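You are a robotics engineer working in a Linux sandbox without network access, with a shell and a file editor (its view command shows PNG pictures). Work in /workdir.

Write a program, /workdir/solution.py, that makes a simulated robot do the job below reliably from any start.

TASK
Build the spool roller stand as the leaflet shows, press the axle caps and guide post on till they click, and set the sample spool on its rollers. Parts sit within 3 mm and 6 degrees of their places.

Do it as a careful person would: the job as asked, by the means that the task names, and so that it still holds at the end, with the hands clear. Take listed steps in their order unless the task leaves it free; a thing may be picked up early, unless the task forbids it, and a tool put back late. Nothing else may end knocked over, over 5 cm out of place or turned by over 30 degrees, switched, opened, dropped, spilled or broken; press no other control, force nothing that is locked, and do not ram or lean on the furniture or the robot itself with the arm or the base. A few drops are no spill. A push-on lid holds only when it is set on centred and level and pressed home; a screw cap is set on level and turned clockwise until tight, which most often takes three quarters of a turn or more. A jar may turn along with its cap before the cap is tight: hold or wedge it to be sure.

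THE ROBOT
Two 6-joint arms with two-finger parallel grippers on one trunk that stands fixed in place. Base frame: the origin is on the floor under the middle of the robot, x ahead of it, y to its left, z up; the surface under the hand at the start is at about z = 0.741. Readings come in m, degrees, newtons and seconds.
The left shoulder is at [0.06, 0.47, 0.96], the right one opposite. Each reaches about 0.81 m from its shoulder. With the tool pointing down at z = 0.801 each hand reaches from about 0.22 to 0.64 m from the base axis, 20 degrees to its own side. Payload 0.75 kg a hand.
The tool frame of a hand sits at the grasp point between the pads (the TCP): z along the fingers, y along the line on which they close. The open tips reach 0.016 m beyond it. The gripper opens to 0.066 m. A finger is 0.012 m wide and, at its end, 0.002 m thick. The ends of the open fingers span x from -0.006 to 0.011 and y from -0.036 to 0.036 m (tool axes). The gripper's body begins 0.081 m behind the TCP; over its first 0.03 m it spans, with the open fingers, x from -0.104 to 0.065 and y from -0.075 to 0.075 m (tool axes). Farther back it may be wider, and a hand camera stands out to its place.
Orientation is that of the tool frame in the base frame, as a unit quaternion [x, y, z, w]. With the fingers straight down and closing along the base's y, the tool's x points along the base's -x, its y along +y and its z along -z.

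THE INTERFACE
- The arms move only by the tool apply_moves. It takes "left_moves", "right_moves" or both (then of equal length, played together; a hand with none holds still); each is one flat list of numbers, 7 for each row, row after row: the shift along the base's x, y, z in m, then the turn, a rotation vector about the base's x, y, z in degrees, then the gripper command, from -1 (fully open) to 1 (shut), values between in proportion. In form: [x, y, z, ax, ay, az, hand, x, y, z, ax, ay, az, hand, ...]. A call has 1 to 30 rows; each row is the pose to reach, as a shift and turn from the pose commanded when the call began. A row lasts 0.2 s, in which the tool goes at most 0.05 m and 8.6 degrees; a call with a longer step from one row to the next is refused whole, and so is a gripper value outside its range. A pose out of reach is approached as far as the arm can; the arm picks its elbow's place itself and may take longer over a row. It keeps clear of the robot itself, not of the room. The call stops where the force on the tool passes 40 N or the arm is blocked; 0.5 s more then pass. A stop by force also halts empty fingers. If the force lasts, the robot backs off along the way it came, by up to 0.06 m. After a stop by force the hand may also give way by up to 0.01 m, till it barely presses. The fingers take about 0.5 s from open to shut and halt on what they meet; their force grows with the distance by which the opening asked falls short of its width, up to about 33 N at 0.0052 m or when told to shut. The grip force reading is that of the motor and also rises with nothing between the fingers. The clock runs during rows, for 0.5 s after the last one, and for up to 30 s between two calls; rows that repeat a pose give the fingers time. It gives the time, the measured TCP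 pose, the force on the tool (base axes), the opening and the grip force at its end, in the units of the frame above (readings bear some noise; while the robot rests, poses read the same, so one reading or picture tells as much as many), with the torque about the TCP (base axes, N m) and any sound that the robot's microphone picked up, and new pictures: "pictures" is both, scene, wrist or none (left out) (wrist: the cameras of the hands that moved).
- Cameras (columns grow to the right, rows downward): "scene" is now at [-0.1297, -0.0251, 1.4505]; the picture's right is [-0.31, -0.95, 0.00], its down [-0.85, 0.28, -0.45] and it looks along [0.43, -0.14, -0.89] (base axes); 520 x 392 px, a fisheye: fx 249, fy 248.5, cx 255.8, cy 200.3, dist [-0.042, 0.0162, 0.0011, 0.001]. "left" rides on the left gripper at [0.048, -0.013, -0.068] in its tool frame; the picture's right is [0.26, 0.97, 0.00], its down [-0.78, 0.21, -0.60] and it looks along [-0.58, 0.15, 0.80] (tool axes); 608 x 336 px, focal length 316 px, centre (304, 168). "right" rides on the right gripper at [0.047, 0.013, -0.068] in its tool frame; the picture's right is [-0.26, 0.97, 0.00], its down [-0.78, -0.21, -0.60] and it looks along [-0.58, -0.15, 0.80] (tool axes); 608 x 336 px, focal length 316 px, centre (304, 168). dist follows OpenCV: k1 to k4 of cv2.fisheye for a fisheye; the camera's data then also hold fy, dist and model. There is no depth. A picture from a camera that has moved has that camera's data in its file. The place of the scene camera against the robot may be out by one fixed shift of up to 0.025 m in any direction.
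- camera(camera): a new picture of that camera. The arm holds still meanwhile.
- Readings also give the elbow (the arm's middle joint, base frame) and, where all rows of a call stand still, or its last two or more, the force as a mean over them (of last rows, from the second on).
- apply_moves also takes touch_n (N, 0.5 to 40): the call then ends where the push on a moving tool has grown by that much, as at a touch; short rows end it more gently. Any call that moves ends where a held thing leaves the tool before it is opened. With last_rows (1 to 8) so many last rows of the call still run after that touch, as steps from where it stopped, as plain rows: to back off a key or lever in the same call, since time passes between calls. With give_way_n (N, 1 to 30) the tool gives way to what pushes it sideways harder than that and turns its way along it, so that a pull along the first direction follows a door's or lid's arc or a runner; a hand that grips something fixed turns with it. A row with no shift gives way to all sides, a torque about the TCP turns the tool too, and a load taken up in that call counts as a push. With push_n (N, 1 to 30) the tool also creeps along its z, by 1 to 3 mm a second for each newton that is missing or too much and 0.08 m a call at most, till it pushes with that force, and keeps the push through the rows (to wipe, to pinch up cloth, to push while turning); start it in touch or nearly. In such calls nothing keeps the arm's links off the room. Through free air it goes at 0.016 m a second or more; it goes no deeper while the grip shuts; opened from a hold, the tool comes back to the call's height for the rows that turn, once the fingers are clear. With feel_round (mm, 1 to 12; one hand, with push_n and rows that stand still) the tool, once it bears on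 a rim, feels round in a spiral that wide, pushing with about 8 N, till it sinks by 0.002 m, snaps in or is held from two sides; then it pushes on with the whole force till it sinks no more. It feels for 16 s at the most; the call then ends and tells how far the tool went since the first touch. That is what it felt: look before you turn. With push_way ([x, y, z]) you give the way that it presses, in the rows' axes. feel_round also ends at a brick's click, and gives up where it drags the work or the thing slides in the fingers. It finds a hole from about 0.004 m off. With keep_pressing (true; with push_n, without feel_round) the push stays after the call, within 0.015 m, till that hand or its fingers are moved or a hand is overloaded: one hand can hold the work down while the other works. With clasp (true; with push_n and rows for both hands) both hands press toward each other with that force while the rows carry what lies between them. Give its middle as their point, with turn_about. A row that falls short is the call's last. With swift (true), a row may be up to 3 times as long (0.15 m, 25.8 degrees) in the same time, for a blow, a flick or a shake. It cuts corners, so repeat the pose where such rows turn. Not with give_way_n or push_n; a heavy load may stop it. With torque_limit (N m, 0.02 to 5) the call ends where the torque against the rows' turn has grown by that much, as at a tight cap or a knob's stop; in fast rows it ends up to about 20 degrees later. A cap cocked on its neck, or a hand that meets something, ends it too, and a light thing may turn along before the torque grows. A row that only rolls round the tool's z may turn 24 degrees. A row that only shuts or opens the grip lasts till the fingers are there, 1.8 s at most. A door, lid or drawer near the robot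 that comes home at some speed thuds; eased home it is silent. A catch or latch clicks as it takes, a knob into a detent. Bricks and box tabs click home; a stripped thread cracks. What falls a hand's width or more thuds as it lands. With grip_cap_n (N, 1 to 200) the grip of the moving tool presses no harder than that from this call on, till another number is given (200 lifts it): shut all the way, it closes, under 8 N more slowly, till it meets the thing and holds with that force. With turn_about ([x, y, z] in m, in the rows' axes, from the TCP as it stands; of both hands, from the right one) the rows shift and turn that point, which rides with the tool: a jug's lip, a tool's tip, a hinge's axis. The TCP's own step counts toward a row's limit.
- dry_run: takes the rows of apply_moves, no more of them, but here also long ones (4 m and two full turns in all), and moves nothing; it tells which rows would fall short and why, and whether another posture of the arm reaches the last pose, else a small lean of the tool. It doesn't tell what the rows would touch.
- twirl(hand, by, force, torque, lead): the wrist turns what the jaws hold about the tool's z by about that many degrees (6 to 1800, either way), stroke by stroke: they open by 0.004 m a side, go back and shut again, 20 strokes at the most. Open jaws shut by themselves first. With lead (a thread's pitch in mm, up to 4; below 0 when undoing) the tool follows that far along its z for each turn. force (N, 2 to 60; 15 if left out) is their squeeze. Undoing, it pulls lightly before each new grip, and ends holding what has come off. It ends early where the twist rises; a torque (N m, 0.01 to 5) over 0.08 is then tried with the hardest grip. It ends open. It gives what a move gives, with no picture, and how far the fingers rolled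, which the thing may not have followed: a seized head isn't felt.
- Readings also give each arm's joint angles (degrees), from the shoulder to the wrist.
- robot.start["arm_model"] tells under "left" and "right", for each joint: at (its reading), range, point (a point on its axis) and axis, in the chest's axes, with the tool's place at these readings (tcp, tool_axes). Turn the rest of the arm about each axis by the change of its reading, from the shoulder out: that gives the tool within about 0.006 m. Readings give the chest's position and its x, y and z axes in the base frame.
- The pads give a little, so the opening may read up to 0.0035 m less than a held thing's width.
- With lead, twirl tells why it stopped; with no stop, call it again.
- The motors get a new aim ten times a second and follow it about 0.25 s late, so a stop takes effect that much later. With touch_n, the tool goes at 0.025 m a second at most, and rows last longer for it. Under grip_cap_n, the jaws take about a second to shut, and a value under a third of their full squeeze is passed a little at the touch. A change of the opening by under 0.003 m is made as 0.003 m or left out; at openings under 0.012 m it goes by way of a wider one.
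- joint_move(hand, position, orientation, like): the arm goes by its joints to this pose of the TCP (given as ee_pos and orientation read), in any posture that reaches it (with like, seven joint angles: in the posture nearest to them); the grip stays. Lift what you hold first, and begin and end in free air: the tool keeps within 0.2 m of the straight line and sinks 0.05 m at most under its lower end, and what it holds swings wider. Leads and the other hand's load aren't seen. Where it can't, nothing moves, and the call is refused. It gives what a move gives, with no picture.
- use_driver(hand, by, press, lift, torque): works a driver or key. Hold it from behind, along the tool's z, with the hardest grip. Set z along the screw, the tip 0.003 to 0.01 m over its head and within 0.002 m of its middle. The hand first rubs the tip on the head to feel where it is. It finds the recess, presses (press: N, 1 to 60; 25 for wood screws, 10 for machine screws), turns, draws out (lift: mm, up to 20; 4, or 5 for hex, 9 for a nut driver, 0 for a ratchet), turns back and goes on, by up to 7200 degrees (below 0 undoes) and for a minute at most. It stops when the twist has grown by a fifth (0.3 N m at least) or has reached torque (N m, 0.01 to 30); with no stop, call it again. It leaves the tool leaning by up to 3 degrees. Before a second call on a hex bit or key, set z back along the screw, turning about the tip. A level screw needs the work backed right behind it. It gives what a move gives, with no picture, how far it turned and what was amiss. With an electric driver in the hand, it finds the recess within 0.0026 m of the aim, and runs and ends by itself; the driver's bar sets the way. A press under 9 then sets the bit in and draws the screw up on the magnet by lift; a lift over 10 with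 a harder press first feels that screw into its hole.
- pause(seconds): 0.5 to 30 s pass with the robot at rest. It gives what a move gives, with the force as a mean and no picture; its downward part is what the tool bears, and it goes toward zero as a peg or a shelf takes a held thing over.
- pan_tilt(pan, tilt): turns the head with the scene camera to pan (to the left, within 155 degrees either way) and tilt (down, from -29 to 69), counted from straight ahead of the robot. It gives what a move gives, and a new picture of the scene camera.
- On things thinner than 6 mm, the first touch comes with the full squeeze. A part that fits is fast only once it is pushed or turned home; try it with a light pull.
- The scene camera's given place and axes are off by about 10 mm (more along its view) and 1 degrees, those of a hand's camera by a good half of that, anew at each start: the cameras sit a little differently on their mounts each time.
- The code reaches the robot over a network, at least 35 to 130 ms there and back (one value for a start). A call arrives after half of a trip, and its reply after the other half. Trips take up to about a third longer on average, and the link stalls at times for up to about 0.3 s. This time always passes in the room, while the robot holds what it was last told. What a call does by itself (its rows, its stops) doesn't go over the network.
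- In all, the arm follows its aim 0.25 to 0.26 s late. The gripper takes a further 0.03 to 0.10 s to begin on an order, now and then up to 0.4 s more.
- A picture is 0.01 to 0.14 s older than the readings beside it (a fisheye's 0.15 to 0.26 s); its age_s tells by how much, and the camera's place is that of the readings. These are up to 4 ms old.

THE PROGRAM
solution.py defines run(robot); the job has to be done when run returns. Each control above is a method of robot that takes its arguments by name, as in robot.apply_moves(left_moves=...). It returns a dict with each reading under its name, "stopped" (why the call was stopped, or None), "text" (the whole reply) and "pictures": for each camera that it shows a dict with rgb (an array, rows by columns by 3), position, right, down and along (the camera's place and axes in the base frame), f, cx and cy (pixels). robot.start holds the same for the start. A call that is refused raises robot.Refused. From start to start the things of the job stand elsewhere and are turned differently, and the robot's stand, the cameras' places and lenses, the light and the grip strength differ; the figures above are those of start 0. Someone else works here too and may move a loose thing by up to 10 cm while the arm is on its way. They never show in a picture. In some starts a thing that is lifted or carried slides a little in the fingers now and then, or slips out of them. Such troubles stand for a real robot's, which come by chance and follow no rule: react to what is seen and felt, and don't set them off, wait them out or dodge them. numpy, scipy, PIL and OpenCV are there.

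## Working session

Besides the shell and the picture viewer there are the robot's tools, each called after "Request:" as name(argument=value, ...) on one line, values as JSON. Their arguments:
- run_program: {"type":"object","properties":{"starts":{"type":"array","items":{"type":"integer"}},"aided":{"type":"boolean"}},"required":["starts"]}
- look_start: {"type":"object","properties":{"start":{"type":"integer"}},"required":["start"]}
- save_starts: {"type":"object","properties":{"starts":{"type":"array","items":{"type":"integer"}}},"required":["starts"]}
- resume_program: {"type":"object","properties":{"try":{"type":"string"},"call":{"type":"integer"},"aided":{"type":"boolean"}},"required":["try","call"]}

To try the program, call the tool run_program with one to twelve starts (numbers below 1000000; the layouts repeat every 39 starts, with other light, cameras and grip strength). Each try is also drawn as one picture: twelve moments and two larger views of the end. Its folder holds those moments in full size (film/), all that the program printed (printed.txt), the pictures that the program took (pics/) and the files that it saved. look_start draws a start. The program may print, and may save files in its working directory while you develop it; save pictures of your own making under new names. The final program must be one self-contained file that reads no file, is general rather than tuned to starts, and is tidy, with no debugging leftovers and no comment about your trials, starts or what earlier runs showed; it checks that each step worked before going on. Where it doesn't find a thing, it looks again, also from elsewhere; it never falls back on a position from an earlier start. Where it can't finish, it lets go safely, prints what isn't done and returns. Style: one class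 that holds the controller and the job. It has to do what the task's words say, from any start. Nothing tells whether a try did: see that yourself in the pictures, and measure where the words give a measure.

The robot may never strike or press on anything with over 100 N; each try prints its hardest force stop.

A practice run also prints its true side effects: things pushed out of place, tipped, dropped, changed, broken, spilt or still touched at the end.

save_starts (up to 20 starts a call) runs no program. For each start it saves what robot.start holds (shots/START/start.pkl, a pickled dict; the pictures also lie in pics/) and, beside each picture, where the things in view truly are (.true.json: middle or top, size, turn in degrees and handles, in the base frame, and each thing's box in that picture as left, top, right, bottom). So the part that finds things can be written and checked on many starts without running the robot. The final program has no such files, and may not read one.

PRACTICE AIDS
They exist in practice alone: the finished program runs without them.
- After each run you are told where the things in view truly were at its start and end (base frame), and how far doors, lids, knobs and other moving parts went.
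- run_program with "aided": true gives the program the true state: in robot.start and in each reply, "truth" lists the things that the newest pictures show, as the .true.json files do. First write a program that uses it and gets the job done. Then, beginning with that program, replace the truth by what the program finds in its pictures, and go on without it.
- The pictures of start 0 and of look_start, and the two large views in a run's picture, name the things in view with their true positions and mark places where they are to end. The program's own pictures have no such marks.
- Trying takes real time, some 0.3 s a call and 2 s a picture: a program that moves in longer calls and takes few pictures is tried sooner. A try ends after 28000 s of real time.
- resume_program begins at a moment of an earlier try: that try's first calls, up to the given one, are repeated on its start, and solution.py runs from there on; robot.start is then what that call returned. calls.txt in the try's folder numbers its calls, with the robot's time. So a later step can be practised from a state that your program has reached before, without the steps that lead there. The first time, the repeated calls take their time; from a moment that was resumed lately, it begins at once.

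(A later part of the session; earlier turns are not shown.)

Request:
run_program(starts=[7])

```text
start 7: the program ran to its end; ended at 300 s after 143 calls; force stops 2, the hardest at 40 N; side effects: none; picture: runs/013_start7/film.png
truly, at the start (base frame, m): roller stand base middle [0.568, -0.018, 0.754], turned 13.0 degrees; blue bearing middle [0.368, 0.198, 0.761], turned -179.0 degrees; blue bearing middle [0.369, 0.126, 0.761], turned -179.0 degrees; blue bearing middle [0.433, 0.199, 0.761], turned -179.0 degrees; blue bearing middle [0.434, 0.127, 0.761], turned -179.0 degrees; flanged roller middle [0.503, 0.164, 0.763], turned -179.0 degrees; flanged roller middle [0.573, 0.164, 0.763], turned -179.0 degrees; steel axle middle [0.423, -0.268, 0.759], turned -2.0 degrees; steel axle middle [0.476, -0.268, 0.759], turned -2.0 degrees; small sample spool middle [0.585, -0.266, 0.815], turned 0.0 degrees; filament guide post middle [0.34, -0.236, 0.775], turned -113.0 degrees; bearing rack middle [0.473, 0.163, 0.752], turned -89.0 degrees; axle rack middle [0.531, -0.266, 0.75], turned -90.0 degrees; planet gear middle [0.562, -0.442, 0.754], turned -76.0 degrees; roller stand leaflet middle [0.808, -0.1, 0.874], turned -82.0 degrees; planet gear middle [0.643, -0.448, 0.754], turned -69.0 degrees
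truly, at the end (base frame, m): roller stand base middle [0.568, -0.018, 0.754], turned 13.0 degrees; blue bearing middle [0.368, 0.198, 0.761], turned -179.0 degrees; blue bearing middle [0.369, 0.126, 0.761], turned -179.0 degrees; blue bearing middle [0.433, 0.199, 0.761], turned -179.0 degrees; blue bearing middle [0.434, 0.127, 0.761], turned -179.0 degrees; flanged roller middle [0.503, 0.164, 0.763], turned -179.0 degrees; flanged roller middle [0.573, 0.164, 0.763], turned -179.0 degrees; steel axle middle [0.423, -0.268, 0.759], turned -2.0 degrees; steel axle middle [0.476, -0.268, 0.759], turned -2.0 degrees; small sample spool middle [0.585, -0.266, 0.815], turned 0.0 degrees; filament guide post middle [0.34, -0.236, 0.775], turned -113.0 degrees; bearing rack middle [0.473, 0.163, 0.752], turned -89.0 degrees; axle rack middle [0.531, -0.266, 0.75], turned -90.0 degrees; blue t-shirt middle [0.411, 0.577, 0.763], its own corners (two of the hem, then the upper outer ends) [[0.364, 0.548, 0.744], [0.414, 0.583, 0.743], [0.451, 0.519, 0.742], [0.355, 0.686, 0.743]], the middle of its top edge [0.452, 0.617, 0.743], 22% lying open; roller stand leaflet middle [0.808, -0.1, 0.874], turned -82.0 degrees
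STOP stopped in row 4 (right hand): the force on the tool passed its limit at 40 N (the readings are from after the stop); the commanded pose is now the measured one []
STOP stopped in row 3 (right hand): the force on the tool passed its limit at 40 N (the readings are from after the stop); the commanded pose is now the measured one []
```

```bash
cd /workdir; python3 tools/an2.py $(ls -d runs/* | tail -1)
```

```text
runs/013_start7
press  [-0.07  0.59 -0.14  0.29  0.39 -0.36] [ 0.11 -1.37 -1.08 -0.09 -0.26  0.00] [ 0.80  1.42  2.15] [0.3988, -0.0424, 0.7668]
press  [-0.07  0.67 -0.17  0.33  0.39 -0.42] [-0.10 -1.14 -0.59 -0.10 -0.00 -0.02] [ 0.23 -0.02  2.18] [0.3987, -0.0424, 0.7631]
press  [-0.06  0.58 -0.17  0.33  0.40 -0.40] [ 0.16 -1.57 -1.18 -0.12 -0.28 -0.03] [ 0.81  1.46  2.48] [0.3988, -0.0422, 0.761]
press  [-0.05  0.24 -0.14  0.37  0.63 -0.56] [ 0.37 -3.54 -2.03 -0.20 -0.24 -0.03] [ 0.07  1.14  6.41] [0.3989, -0.0421, 0.7609]
press  [-0.03 -0.10 -0.09  0.39  0.82 -0.63] [ 0.53 -4.36 -1.63 -0.19  0.29 -0.14] [-1.98 -1.27  9.16] [0.3989, -0.0419, 0.7608]
press  [ 0.01 -0.43 -0.06  0.38  1.13 -0.63] [ 0.45 -5.92 -1.50 -0.19  0.94 -0.11] [-4.14 -4.12 13.44] [0.3989, -0.0418, 0.7607]
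press  [ 0.08 -0.81 -0.00  0.20  1.43 -0.52] [ 0.40 -7.47 -1.33 -0.27  1.57 -0.16] [-6.38 -7.23 17.70] [0.399, -0.0418, 0.7611]
press  [ 0.14 -1.14  0.04  0.14  1.71 -0.57] [ 0.32 -8.93 -1.26 -0.34  2.18 -0.19] [-8.16 -9.70 21.71] [0.399, -0.0416, 0.761]
press  [ 0.17 -1.46  0.05  0.18  1.99 -0.65] [-0.03 -9.86  0.26 -0.26  3.54 -0.20] [-12.53 -16.39 26.24] [0.399, -0.0414, 0.7609]
press  [ 0.19 -1.83  0.14  0.20  2.20 -0.72] [ 0.52 -11.22 -0.54 -0.22  3.46 -0.16] [-13.15 -15.31 28.74] [0.399, -0.0413, 0.7609]
press  [-0.02  0.04 -0.10  0.11  0.08 -0.11] [ 0.23 -12.80 -0.66 -0.32  3.76  0.03] [-15.02 -18.26 32.19] [0.3987, -0.0427, 0.7608]
press  [ 0.34  0.38  0.27 -0.42  0.12  0.75] [ 0.01 -1.08 -0.49  0.04  0.02  0.00] [-0.10 -0.13  2.22] [0.3952, -0.0412, 0.7666]
press  [ 0.33  0.29  0.34 -0.44  0.09  0.74] [ 0.18 -1.62 -0.90  0.16 -0.04  0.01] [-0.05  0.44  3.07] [0.3953, -0.0413, 0.7642]
press  [ 0.29 -0.05  0.36 -0.43  0.40  0.79] [ 0.05 -3.14 -0.46  0.15  0.66  0.06] [-2.70 -3.29  7.70] [0.3954, -0.0412, 0.7641]
press  [ 0.24 -0.40  0.39 -0.45  0.69  0.87] [ 0.04 -5.08 -0.60  0.18  1.13  0.05] [-4.70 -5.94 12.60] [0.3955, -0.0411, 0.7641]
press  [ 0.19 -0.73  0.41 -0.46  0.99  0.88] [ 0.01 -6.88 -0.38  0.17  1.80  0.03] [-7.26 -9.48 17.63] [0.3956, -0.0411, 0.764]
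press  [ 0.08 -1.07  0.46 -0.22  1.36  0.75] [-0.18 -8.89 -0.10  0.21  2.46  0.12] [-10.33 -13.65 23.22] [0.3957, -0.0411, 0.764]
press  [ 0.03 -1.43  0.50 -0.19  1.66  0.69] [ 0.28 -9.66  0.84  0.20  3.32  0.15] [-14.01 -16.96 26.53] [0.3958, -0.041, 0.764]
press  [ 0.01 -1.81  0.56 -0.36  1.94  0.85] [-0.01 -10.47  0.79  0.19  3.60  0.15] [-14.25 -18.36 28.79] [0.3958, -0.041, 0.764]
press  [-0.03  0.06 -0.10  0.07  0.12 -0.09] [-0.11 -12.37  0.16  0.23  3.45  0.02] [-15.62 -20.30 32.21] [0.3957, -0.0414, 0.7641]
d1 [ 0.17  1.31  0.58 -0.10 -0.05  0.40] [ 0.09  0.21  0.13  0.09  0.18  0.12] [ 0.71  1.45  2.41]
d2 [ 0.17  1.21  0.70 -0.02 -0.14  0.39] [ 0.06  0.12  0.18  0.12  0.19  0.13] [ 0.89  1.09  1.27]
d3 [ 0.18  1.21  0.72 -0.14 -0.21  0.40] [ 0.08  0.14  0.23  0.11  0.17  0.11] [ 0.77  1.10  0.95]
oneside [-0.14  0.30  1.41 -0.34 -0.39  0.24] [ 0.07  0.17  0.27  0.19  0.24  0.13] [ 0.42  0.52  0.50]
```

View /workdir/v/a.png

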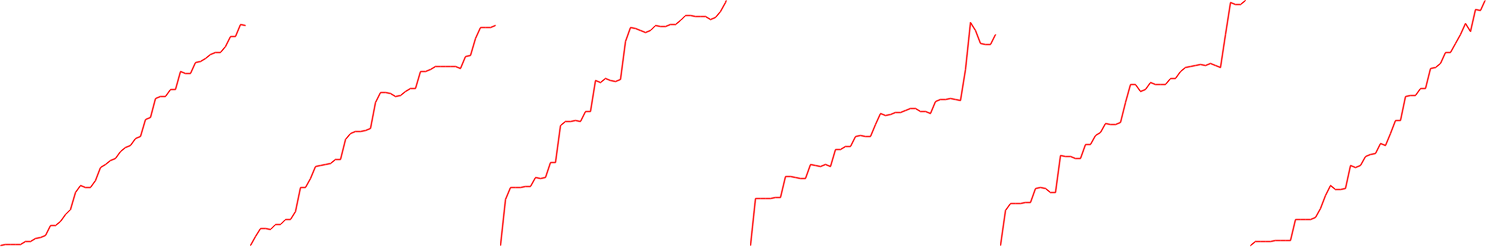

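```bash
cd /workdir && cat > tools/an3.py <<'E'
from an1 import *
L=pickle.load(open('runs/013_start7/log.pkl','rb'))
n=0
for tag,h,qc,r in L:
    q,e=meas(h,r); p,R=fk(h,qc)
    if tag=='fine' or tag=='oneside':
        n+=1
        if n<34 or tag=='oneside' and n%2: print(tag,(r[h+'_ee_pos']-p)*1000,(Rot.from_quat(r[h+'_orientation'])*R.inv()).as_rotvec(degrees=True),q-qc,(jac(h,q).T@np.r_[r[h+'_contact_force'],0,0,0])[:3])
    if tag=='press' and n<78: n+=1; print(q,qc)
E=np.array([meas(h,r)[1] for tag,h,qc,r in L]); print(E.mean(0)*1000)
for s in (0,1,2,20,21):
  d=pickle.load(open(f'shots/{s}/start.pkl','rb'))
  for h in ('left','right'):
    m=d['arm_model'][h]; q=np.delete(m['at'],2)*(1 if h=='right' else np.array([-1,1,1,-1,1,-1])); P=np.array(m['point']); p,R=fk(h,q)
    print(h,R.inv().apply(m['tcp']+np.array([0,0,.96])-p)*1000,R.inv().apply(d[h+'_ee_pos']-p)*1000,(R.inv()*Rot.from_matrix(np.array(m['tool_axes']).T)).as_rotvec(degrees=True),np.linalg.norm([P[3]-P[1],P[5]-P[3],m['tcp']-P[5]],axis=1)*1000,(P[5]+[0,0,.96]-p+R.apply([0,0,.1997]))*1000)
E
python3 tools/an3.py
```

```text
fine [-3.67 -8.06 -11.08] [-1.41  0.74  0.20] [-0.10  0.39  1.48 -0.20 -0.26 -0.07] [ 0.16  0.54  2.24]
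fine [-3.49 -7.02 -9.86] [-1.21  0.92 -0.20] [-0.14  0.42  1.10  0.18  0.02 -0.08] [-0.74  0.28  2.21]
fine [-2.92 -7.08 -9.93] [-1.21  0.88 -0.17] [-0.18  0.46  1.03  0.14  0.04 -0.12] [-0.28  0.74  2.77]
fine [-2.55 -7.34 -9.71] [-1.21  0.83 -0.14] [-0.22  0.42  1.07  0.10 -0.00 -0.16] [-0.38  0.64  2.46]
fine [-2.18 -7.60 -9.39] [-1.21  0.79 -0.11] [-0.26  0.37  1.11  0.06 -0.04 -0.20] [-0.53  0.25  1.94]
fine [-2.11 -7.76 -9.47] [-1.21  0.75 -0.08] [-0.28  0.37  1.14  0.03 -0.07 -0.23] [-0.57  0.75  2.52]
fine [-1.73 -8.02 -9.24] [-1.20  0.70 -0.05] [-0.32  0.33  1.18 -0.01 -0.11 -0.27] [-0.42  0.35  2.45]
fine [-1.96 -8.08 -9.32] [-1.29  0.90 -0.15] [-0.33  0.34  1.15  0.14 -0.02 -0.31] [-0.84  0.47  2.34]
fine [-1.69 -8.34 -9.10] [-1.29  0.86 -0.13] [-0.36  0.30  1.19  0.11 -0.05 -0.35] [-0.73  0.60  2.55]
fine [-1.51 -8.60 -9.48] [-1.27  0.81 -0.21] [-0.38  0.33  1.22  0.05 -0.10 -0.20] [-0.85  0.24  2.18]
fine [-1.54 -7.96 -10.66] [-1.29  0.77 -0.07] [-0.33  0.52  1.12  0.00 -0.18 -0.24] [-0.82  0.68  2.33]
fine [-1.16 -8.21 -10.43] [-1.28  0.73 -0.04] [-0.37  0.48  1.16 -0.04 -0.22 -0.28] [-0.98  0.14  2.21]
fine [-0.99 -7.77 -9.41] [-1.26  0.80 -0.12] [-0.37  0.51  0.87  0.06  0.08 -0.32] [-0.65  0.75  2.58]
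fine [-1.01 -7.73 -10.09] [-1.37  0.75 -0.11] [-0.35  0.59  0.88  0.00  0.03 -0.34] [-1.21  0.94  2.63]
fine [-0.94 -7.69 -9.87] [-1.37  0.71 -0.08] [-0.35  0.55  0.91 -0.04 -0.01 -0.30] [-0.37  0.62  2.37]
fine [-1.76 -6.94 -9.74] [-1.25  0.66 -0.03] [-0.22  0.52  0.95 -0.07 -0.07 -0.22] [-0.80  0.11  1.70]
fine [-1.78 -6.90 -9.62] [-1.25  0.62 -0.00] [-0.20  0.49  0.99 -0.13 -0.10 -0.17] [-0.59  0.03  1.88]
fine [-1.61 -7.25 -9.40] [-1.25  0.69  0.03] [-0.26  0.48  0.94 -0.01 -0.02 -0.25] [-1.06  0.54  2.45]
fine [-1.23 -7.51 -9.18] [-1.25  0.65  0.06] [-0.30  0.44  0.98 -0.05 -0.06 -0.29] [-0.90  0.32  2.51]
fine [-0.85 -6.56 -9.36] [-1.24  0.60  0.08] [-0.28  0.59  0.74 -0.06 -0.02 -0.32] [-0.69  0.58  2.36]
fine [-1.57 -6.52 -9.73] [-1.22  0.56  0.00] [-0.20  0.60  0.80 -0.10 -0.04 -0.15] [-0.69  0.45  1.97]
fine [-1.59 -6.57 -9.61] [-1.33  0.63  0.01] [-0.21  0.58  0.80 -0.05  0.01 -0.20] [-0.66  0.31  2.28]
fine [-1.51 -6.73 -9.49] [-1.21  0.58  0.06] [-0.22  0.54  0.86 -0.08 -0.04 -0.23] [-0.70  0.56  2.57]
fine [-1.33 -6.88 -9.37] [-1.21  0.54  0.09] [-0.23  0.51  0.91 -0.13 -0.08 -0.19] [-0.92  0.24  2.13]
fine [-1.45 -6.84 -9.15] [-1.21  0.49  0.12] [-0.21  0.49  0.93 -0.17 -0.10 -0.21] [-0.38  0.88  2.75]
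fine [-1.07 -6.09 -9.63] [-1.30  0.56  0.01] [-0.21  0.69  0.63 -0.10  0.04 -0.24] [-0.60  0.27  2.27]
fine [-0.99 -6.24 -9.80] [-1.27  0.63 -0.07] [-0.24  0.74  0.54 -0.04  0.16 -0.19] [-0.79  0.48  2.55]
fine [-1.01 -6.19 -9.58] [-1.29  0.59  0.07] [-0.21  0.70  0.58 -0.10  0.12 -0.25] [-0.62  0.10  2.07]
fine [-0.83 -6.25 -9.36] [-1.27  0.55 -0.01] [-0.24  0.65  0.65 -0.13  0.02 -0.18] [-0.84 -0.16  0.98]
fine [-1.65 -5.70 -8.94] [-1.15  0.52  0.04] [-0.12  0.58  0.70 -0.16 -0.01 -0.10] [-0.60 -0.03  1.34]
fine [-1.46 -5.95 -8.72] [-1.15  0.48  0.07] [-0.14  0.55  0.73 -0.19  0.02 -0.14] [-0.46  0.30  1.73]
fine [-2.28 -4.90 -8.69] [-1.12  0.43 -0.02] [-0.01  0.55  0.72 -0.21 -0.04  0.04] [-0.55 -0.27  1.35]
fine [-2.10 -5.15 -8.77] [-1.12  0.50  0.01] [-0.03  0.53  0.77 -0.24 -0.07  0.01] [-0.57 -0.20  1.32]
oneside [-2.19 -7.72 -10.04] [-1.12  0.43  0.08] [-0.18  0.21  1.67 -0.44 -0.72  0.14] [-0.65  0.76  2.40]
oneside [-2.09 -7.17 -9.22] [-1.26  0.43 -0.11] [-0.11  0.39  1.14 -0.39 -0.11  0.23] [-0.26  0.08  1.74]
oneside [-2.47 -7.79 -9.55] [-1.15  0.26  0.08] [-0.11  0.15  1.74 -0.62 -0.70  0.36] [-0.75  0.57  2.65]
oneside [-2.26 -7.89 -10.67] [-1.28  0.73 -0.21] [-0.25  0.40  1.35 -0.06 -0.32 -0.04] [-0.70  0.84  2.64]
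oneside [-2.71 -7.98 -9.20] [-1.19  0.44 -0.19] [-0.11  0.19  1.51 -0.43 -0.28  0.36] [-1.14 -0.05  1.91]
oneside [-2.88 -6.44 -10.09] [-1.08  0.40 -0.20] [-0.02  0.51  1.13 -0.42 -0.27  0.48] [-0.52  0.78  2.81]
oneside [-2.83 -7.10 -10.02] [-1.26  0.48 -0.08] [-0.05  0.45  1.21 -0.41 -0.19  0.26] [-0.64  0.18  2.29]
oneside [-3.48 -7.48 -9.65] [-0.71  0.66 -0.35] [-0.17  0.11  1.72 -0.01 -0.73  0.41] [-0.57  1.03  2.91]
[57.64 46.76 77.01 -22.60 48.41 71.50] [57.71 46.17 77.15 -22.89 48.02 71.85]
[57.64 47.18 76.98 -22.68 48.10 71.61] [57.71 46.51 77.15 -23.01 47.71 72.03]
[57.65 47.43 76.97 -22.80 47.80 71.80] [57.71 46.85 77.14 -23.13 47.40 72.21]
[57.66 47.44 76.99 -22.88 47.73 71.83] [57.71 47.20 77.12 -23.25 47.10 72.38]
[57.69 47.45 77.01 -22.97 47.62 71.93] [57.71 47.55 77.10 -23.37 46.80 72.56]
[57.72 47.47 77.01 -23.11 47.63 72.10] [57.71 47.90 77.07 -23.49 46.50 72.74]
[57.80 47.45 77.04 -23.42 47.64 72.40] [57.71 48.25 77.04 -23.61 46.21 72.91]
[57.85 47.47 77.03 -23.60 47.63 72.52] [57.71 48.61 77.00 -23.73 45.92 73.09]
[57.88 47.51 77.00 -23.68 47.62 72.62] [57.71 48.97 76.95 -23.86 45.63 73.27]
[57.90 47.51 77.03 -23.79 47.55 72.72] [57.71 49.34 76.90 -23.98 45.35 73.44]
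[57.94 47.53 77.01 -23.93 48.03 72.80] [57.96 47.48 77.11 -24.04 47.95 72.92]
[45.81 43.47 85.29 28.92 37.34 24.92] [45.47 43.08 85.02 29.34 37.22 24.16]
[-0.08 -0.27  0.27  0.24 -0.68 -0.93]
left [ 0.25  0.28 -0.05] [ 0.05  0.48 -0.05] [ 0.00 -0.05 -0.04] [305.84 300.00 199.75] [-0.37  0.27  0.11]
right [ 0.22 -0.32  0.03] [ 0.43 -0.42 -0.06] [ 0.01 -0.04  0.04] [305.84 300.07 199.75] [-0.21 -0.29  0.03]
left [ 0.21  0.35 -0.06] [ 0.21  0.25  0.14] [ 0.01 -0.05 -0.05] [305.83 300.06 199.75] [-0.27  0.34  0.12]
right [ 0.13 -0.35 -0.13] [ 0.03 -0.35 -0.23] [-0.00 -0.05  0.05] [305.83 300.00 199.75] [-0.15 -0.41  0.19]
left [ 0.27  0.33 -0.11] [ 0.37  0.43 -0.01] [-0.00 -0.05 -0.05] [305.85 300.01 199.66] [-0.26  0.32  0.08]
right [ 0.16 -0.44 -0.06] [ 0.27 -0.35 -0.16] [-0.01 -0.05  0.05] [305.80 300.04 199.75] [-0.21 -0.39  0.12]
left [ 0.13  0.24 -0.28] [-0.07  0.24 -0.29] [ 0.01 -0.04 -0.04] [305.81 300.04 199.76] [-0.18  0.29  0.35]
right [ 0.32 -0.02  0.11] [ 0.22  0.18  0.01] [ 0.00 -0.05  0.04] [305.90 300.01 199.74] [-0.43  0.06 -0.06]
left [ 0.32  0.14  0.20] [ 0.12  0.14  0.10] [ 0.00 -0.05 -0.05] [305.91 300.08 199.74] [-0.38  0.12 -0.16]
right [ 0.08 -0.38 -0.24] [ 0.08 -0.48 -0.34] [ 0.01 -0.04  0.05] [305.87 299.98 199.67] [-0.08 -0.34  0.21]
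```

```bash
cd /workdir && ls . tools runs v src && cat tools/exlib.py && cat tools/vis0.py
```

```text
.:
pics
runs
shots
solution.py
src
start0
tools
v

runs:
003_start4
004_start4
005_start4
006_start21
008_start176
009_start176
010_start7
011_start31
011_start36
011_start7
012_start31
012_start46
012_start7
013_start7

src:

tools:
an1.py
an2.py
an3.py
crop.py
e1.py
exlib.py
fitbase.py
lay.py
lay2.py
mont.py
vis0.py

v:
a.png
b.png
import numpy as np, cv2, pickle, json
from scipy.spatial.transform import Rotation as Rot
DOWN=Rot.from_quat([0,1,0,0])
CAM={'left':(np.array([0.048,-0.013,-0.068]),np.array([[0.26,0.97,0],[-0.78,0.21,-0.60],[-0.58,0.15,0.80]]).T),
     'right':(np.array([0.047,0.013,-0.068]),np.array([[-0.26,0.97,0],[-0.78,-0.21,-0.60],[-0.58,-0.15,0.80]]).T)}
SH={'left':np.array([0.06,0.47,0.96]),'right':np.array([0.06,-0.47,0.96])}
np.set_printoptions(precision=4,suppress=True,linewidth=200)
def rz(a): return Rot.from_euler('z',a,degrees=True)
def ry(a): return Rot.from_euler('y',a,degrees=True)
def rx(a): return Rot.from_euler('x',a,degrees=True)
class Ex:
    def __init__(s,robot):
        s.r=robot; s.last=robot.start
        s.cmd={h:[np.array(s.last[h+'_ee_pos']),Rot.from_quat(s.last[h+'_orientation'])] for h in('left','right')}
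        s.g={'left':-1,'right':-1}
        s.log=[]
    def pos(s,h): return np.array(s.last[h+'_ee_pos'])
    def rot(s,h): return Rot.from_quat(s.last[h+'_orientation'])
    def reach(s,h,p,R): return np.linalg.norm(p-R.apply([0,0,0.2])-SH[h])
    def go(s,h,p=None,R=None,g=None,v=0.035,w=7,hold=0,wrist=True,**kw):
        p0,R0=s.cmd[h]
        p=p0 if p is None else np.array(p,float); R=R0 if R is None else R
        if s.reach(h,p,R)>0.595: print('TOO FAR',h,p,s.reach(h,p,R)); return None
        if g is not None: s.g[h]=g
        rv=(R*R0.inv()).as_rotvec(degrees=True)
        o=np.array([0,0,0.2 if wrist else 0]); w0=p0-R0.apply(o); w1=p-R.apply(o)
        n=max(1,int(np.ceil(max(np.linalg.norm(p-p0)/v,np.linalg.norm(rv)/w))))
        def at(t):
            Rt=Rot.from_rotvec(rv*t,degrees=True)*R0
            return w0+(w1-w0)*t+Rt.apply(o),Rt
        if n+hold>30:
            s.go(h,*at(0.5),v=v,w=w)
            return s.go(h,p,R,v=v,w=w,hold=hold,**kw)
        rows=[]
        for i in list(range(1,n+1))+[n]*hold: rows+= [*(at(i/n)[0]-p0),*(rv*i/n),s.g[h]]
        s.last=s.r.apply_moves(**{h+'_moves':[float(x) for x in rows]},**kw)
        s.cmd[h]=[p,R]
        if s.last['stopped'] or 'out of reach' in s.last['text']:
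            print('STOP',s.last['stopped'],[l for l in s.last['text'].split('\n') if 'reach' in l]); s.cmd[h]=[s.pos(h),s.rot(h)]
        return s.last
    def campose(s,h,c,target,down):
        z=np.array(target,float)-c; z/=np.linalg.norm(z)
        x=np.cross(down,z); x/=np.linalg.norm(x); y=np.cross(z,x)
        R=Rot.from_matrix(np.array([x,y,z]).T)*Rot.from_matrix(CAM[h][1]).inv()
        return np.array(c)-R.apply(CAM[h][0]),R
    def snap(s,cam,name=None):
        r=s.r.camera(camera=cam)
        s.log.append((name,cam,r,{k:v for k,v in s.last.items() if k!='pictures'}))
        return r
    def save(s): pickle.dump(s.log,open('log.pkl','wb'))
def ik(h,p,R):
    w=p-R.apply([0,0,0.1997])-SH[h]; a=np.arctan2(w[1],w[0]); d=np.linalg.norm(w); L1=np.hypot(.06,.3); L2=.3; o=np.arctan2(.06,.3)
    q2=np.arctan2(np.hypot(w[0],w[1]),w[2])-np.arccos(np.clip((d*d+L1*L1-L2*L2)/(2*d*L1),-1,1))-o
    q3=np.arccos(np.clip((d*d-L1*L1-L2*L2)/(2*L1*L2),-1,1))+o
    e=(Rot.from_euler('ZY',[a,q2+q3]).inv()*R).as_euler('ZYZ')
    return np.degrees([a,q2,q3,*e])
def fk(h,q):
    q=np.radians(q); R=Rot.from_euler('ZY',q[:2]); p=SH[h]+R.apply([.06,0,.3]); R=Rot.from_euler('ZY',[q[0],q[1]+q[2]]); p=p+R.apply([0,0,.3])
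    R=R*Rot.from_euler('ZYZ',q[3:]); return p+R.apply([0,0,.1997]),R
def jsend(s,h,qs,tag=None,**kw):
    p0,R0=s.cmd[h]; rows=[]
    for q in qs:
        p,R=fk(h,q); rows+=[*(p-p0),*(R*R0.inv()).as_rotvec(degrees=True),s.g[h]]
    s.last=s.r.apply_moves(**{h+'_moves':[float(x) for x in rows]},**kw); s.cmd[h]=[p,R]
    if s.last['stopped']: print('STOP',s.last['stopped'])
    rec(s,h,tag)
def rec(s,h,tag): s.log.append((tag,h,ik(h,*s.cmd[h]),dict(s.last)))
def sync(s,h,p,R):
    s.last=s.r.joint_move(hand=h,position=[float(x) for x in p],orientation=[float(x) for x in R.as_quat()],like=s.last[h+'_joint angles']); s.cmd[h]=[np.array(p),R]; rec(s,h,'sync')
import numpy as np, cv2, pickle, json
from scipy.spatial import ConvexHull
from scipy.spatial.transform import Rotation as Rot
np.set_printoptions(precision=4,suppress=True,linewidth=200)
def pose(p=(0,0,0),r=(0,0,0)):
    T=np.eye(4); T[:3,:3]=Rot.from_rotvec(r,degrees=True).as_matrix(); T[:3,3]=p; return T
inv=np.linalg.inv
def app(T,P): return np.asarray(P)@T[:3,:3].T+T[:3,3]
def vec(T): return np.r_[T[:3,3]*1000,Rot.from_matrix(T[:3,:3]).as_rotvec(degrees=True)]
def campose(p):
    T=np.eye(4); T[:3,:3]=Rot.from_matrix(np.array([p['right'],p['down'],p['along']]).T).as_matrix(); T[:3,3]=p['position']; return T
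def prism(axis,lo,hi,outline):
    return np.array([np.insert(np.array(q,float),axis,a) for a in (lo,hi) for q in outline])
def box(x0,x1,y0,y1,z0,z1): return prism(0,x0,x1,[(y0,z0),(y1,z0),(y1,z1),(y0,z1)])
def ngon(r,n=36,c=(0,0),ph=0):
    a=np.arange(n)*2*np.pi/n+ph; return np.c_[c[0]+r*np.cos(a),c[1]+r*np.sin(a)]
def shape(solids,step=1.5,like=None):
    """solids: prisms (two rings of n points, mm)"""
    planes=[];E=[]
    for V in solids:
        V=V/1000; n=len(V)//2; c=V.mean(0)
        faces=[(i,(i+1)%n,(i+1)%n+n) for i in range(n)]+[(0,n//3,2*n//3),(n,n+n//3,n+2*n//3)]
        F=[]
        for a,b,d in faces:
            m=np.cross(V[b]-V[a],V[d]-V[a]); m/=np.linalg.norm(m)
            if m@(V[a]-c)<0: m=-m
            F.append(np.r_[m,-m@V[a]])
        planes.append(np.array(F))
        for i in range(n):
            j=(i+1)%n
            E+=[(V[i],V[i+n],F[i],F[i-1 if i else n-1]),(V[i],V[j],F[i],F[n]),(V[i+n],V[j+n],F[i],F[n+1])]
    cnt=like['cnt'] if like else [max(1,int(np.linalg.norm(b-a)*1000/step)) for a,b,_,_ in E]
    rows=np.array([np.r_[a+(b-a)*(k+.5)/m,(b-a)/np.linalg.norm(b-a),f[:3],g[:3]] for (a,b,f,g),m in zip(E,cnt) for k in range(m)])
    S=dict(planes=np.vstack(planes),starts=np.cumsum([0]+[len(p) for p in planes[:-1]]),cnt=cnt,solids=[v/1000 for v in solids])
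    if like: keep=like['keep']
    else:
        P,n1,n2=rows[:,:3],rows[:,6:9],rows[:,9:]
        keep=np.ones(len(P),bool)
        for a,b in ((n1,n2),(n2,n1)):
            t=b-a*(a*b).sum(1)[:,None]; t/=np.linalg.norm(t,axis=1)[:,None]
            Q=P+1e-4*t-1e-6*a
            keep&=np.maximum.reduceat(Q@S['planes'][:,:3].T+S['planes'][:,3],S['starts'],axis=1).min(1)>0
    rows=rows[keep]
    S.update(keep=keep,P=rows[:,:3],D=rows[:,3:6],n1=rows[:,6:9],n2=rows[:,9:])
    return S
def cast(S,eye,P):
    """fraction of the way from eye to P at which the ray first enters the shape"""
    pl=S['planes'].astype(np.float32)
    den=(P-eye).astype(np.float32)@pl[:,:3].T; den[den==0]=1e-12
    t=(-(pl[:,:3]@eye+pl[:,3]+2e-5)).astype(np.float32)/den
    a=np.maximum.reduceat(np.where(den<0,t,0),S['starts'],axis=1); b=np.minimum.reduceat(np.where(den>0,t,np.inf),S['starts'],axis=1)
    return np.where(a<b,a,np.inf).min(1)
F=315.5; C0=np.array([303.5,167.5])
def proj(Q,f=F): return Q[...,:2]/Q[...,2:]*f+C0
def visible(S,T):
    eye=inv(T)[:3,3]; v=eye-S['P']; dist=np.linalg.norm(v,axis=1); v=v/dist[:,None]
    a,b=(v*S['n1']).sum(1),(v*S['n2']).sum(1)
    sil=a*b<0; cre=(a>0.15)&(b>0.15)&((S['n1']*S['n2']).sum(1)<0.9)
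    Q=app(T,S['P']); uv=proj(Q)
    i=np.flatnonzero((sil|cre)&(Q[:,2]>0.01)&(uv>3).all(1)&(uv<[604,332]).all(1))
    i=i[cast(S,eye,S['P'][i])>0.995]
    out=np.cross(v[i],S['D'][i]); out/=np.linalg.norm(out,axis=1)[:,None]; out*=np.sign((out*(S['n1'][i]+S['n2'][i])).sum(1))[:,None]
    outer=sil[i]&np.isinf(cast(S,eye,S['P'][i]+out*dist[i,None]*1/F))&np.isinf(cast(S,eye,S['P'][i]+out*dist[i,None]*3.5/F))
    n=(out@T[:3,:3].T)[:,:2]; n/=np.linalg.norm(n,axis=1)[:,None]
    return i,uv[i],n,outer
def profile(img,uv,n,R,st=0.5):
    s=np.arange(-R-1,R+1.01,st)
    g=(uv[:,None]+n[:,None]*s[None,:,None]).astype(np.float32)
    return s,cv2.remap(img,g[...,0],g[...,1],cv2.INTER_CUBIC,borderMode=cv2.BORDER_REPLICATE)
def peak(s,g,R):
    """g: edge strength along s"""
    k=np.argmax((g*np.exp(-0.5*(s/R)**2))[:,1:-1]*((g[:,1:-1]>=g[:,:-2])&(g[:,1:-1]>=g[:,2:])),1)+1; r=np.arange(len(g))
    a,b,c=g[r,k-1],g[r,k],g[r,k+1]
    return s[k]+(s[1]-s[0])*np.clip(0.5*(a-c)/(a-2*b+c-1e-9),-1,1),np.where((b>=a)&(b>=c),b,0)
def draw(rgb,items,sc=3,crop=None):
    im=cv2.resize(rgb[...,::-1].astype(np.uint8),None,fx=sc,fy=sc,interpolation=cv2.INTER_CUBIC)
    for uv,col in items:
        for q in uv: cv2.circle(im,tuple(np.round(((q+.5)*sc-.5)*8).astype(int)),6,col,-1,cv2.LINE_AA,3)
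    if crop: im=im[int(crop[1]*sc):int(crop[3]*sc),int(crop[0]*sc):int(crop[2]*sc)]
    return im
def mont(ims,cols,f='/workdir/v/a.png'):
    H=max(i.shape[0] for i in ims);W=max(i.shape[1] for i in ims)
    ims=[cv2.copyMakeBorder(i,0,H-i.shape[0],0,W-i.shape[1],0) for i in ims]
    while len(ims)%cols: ims.append(ims[0]*0)
    cv2.imwrite(f,np.vstack([np.hstack(ims[i:i+cols]) for i in range(0,len(ims),cols)]))
```

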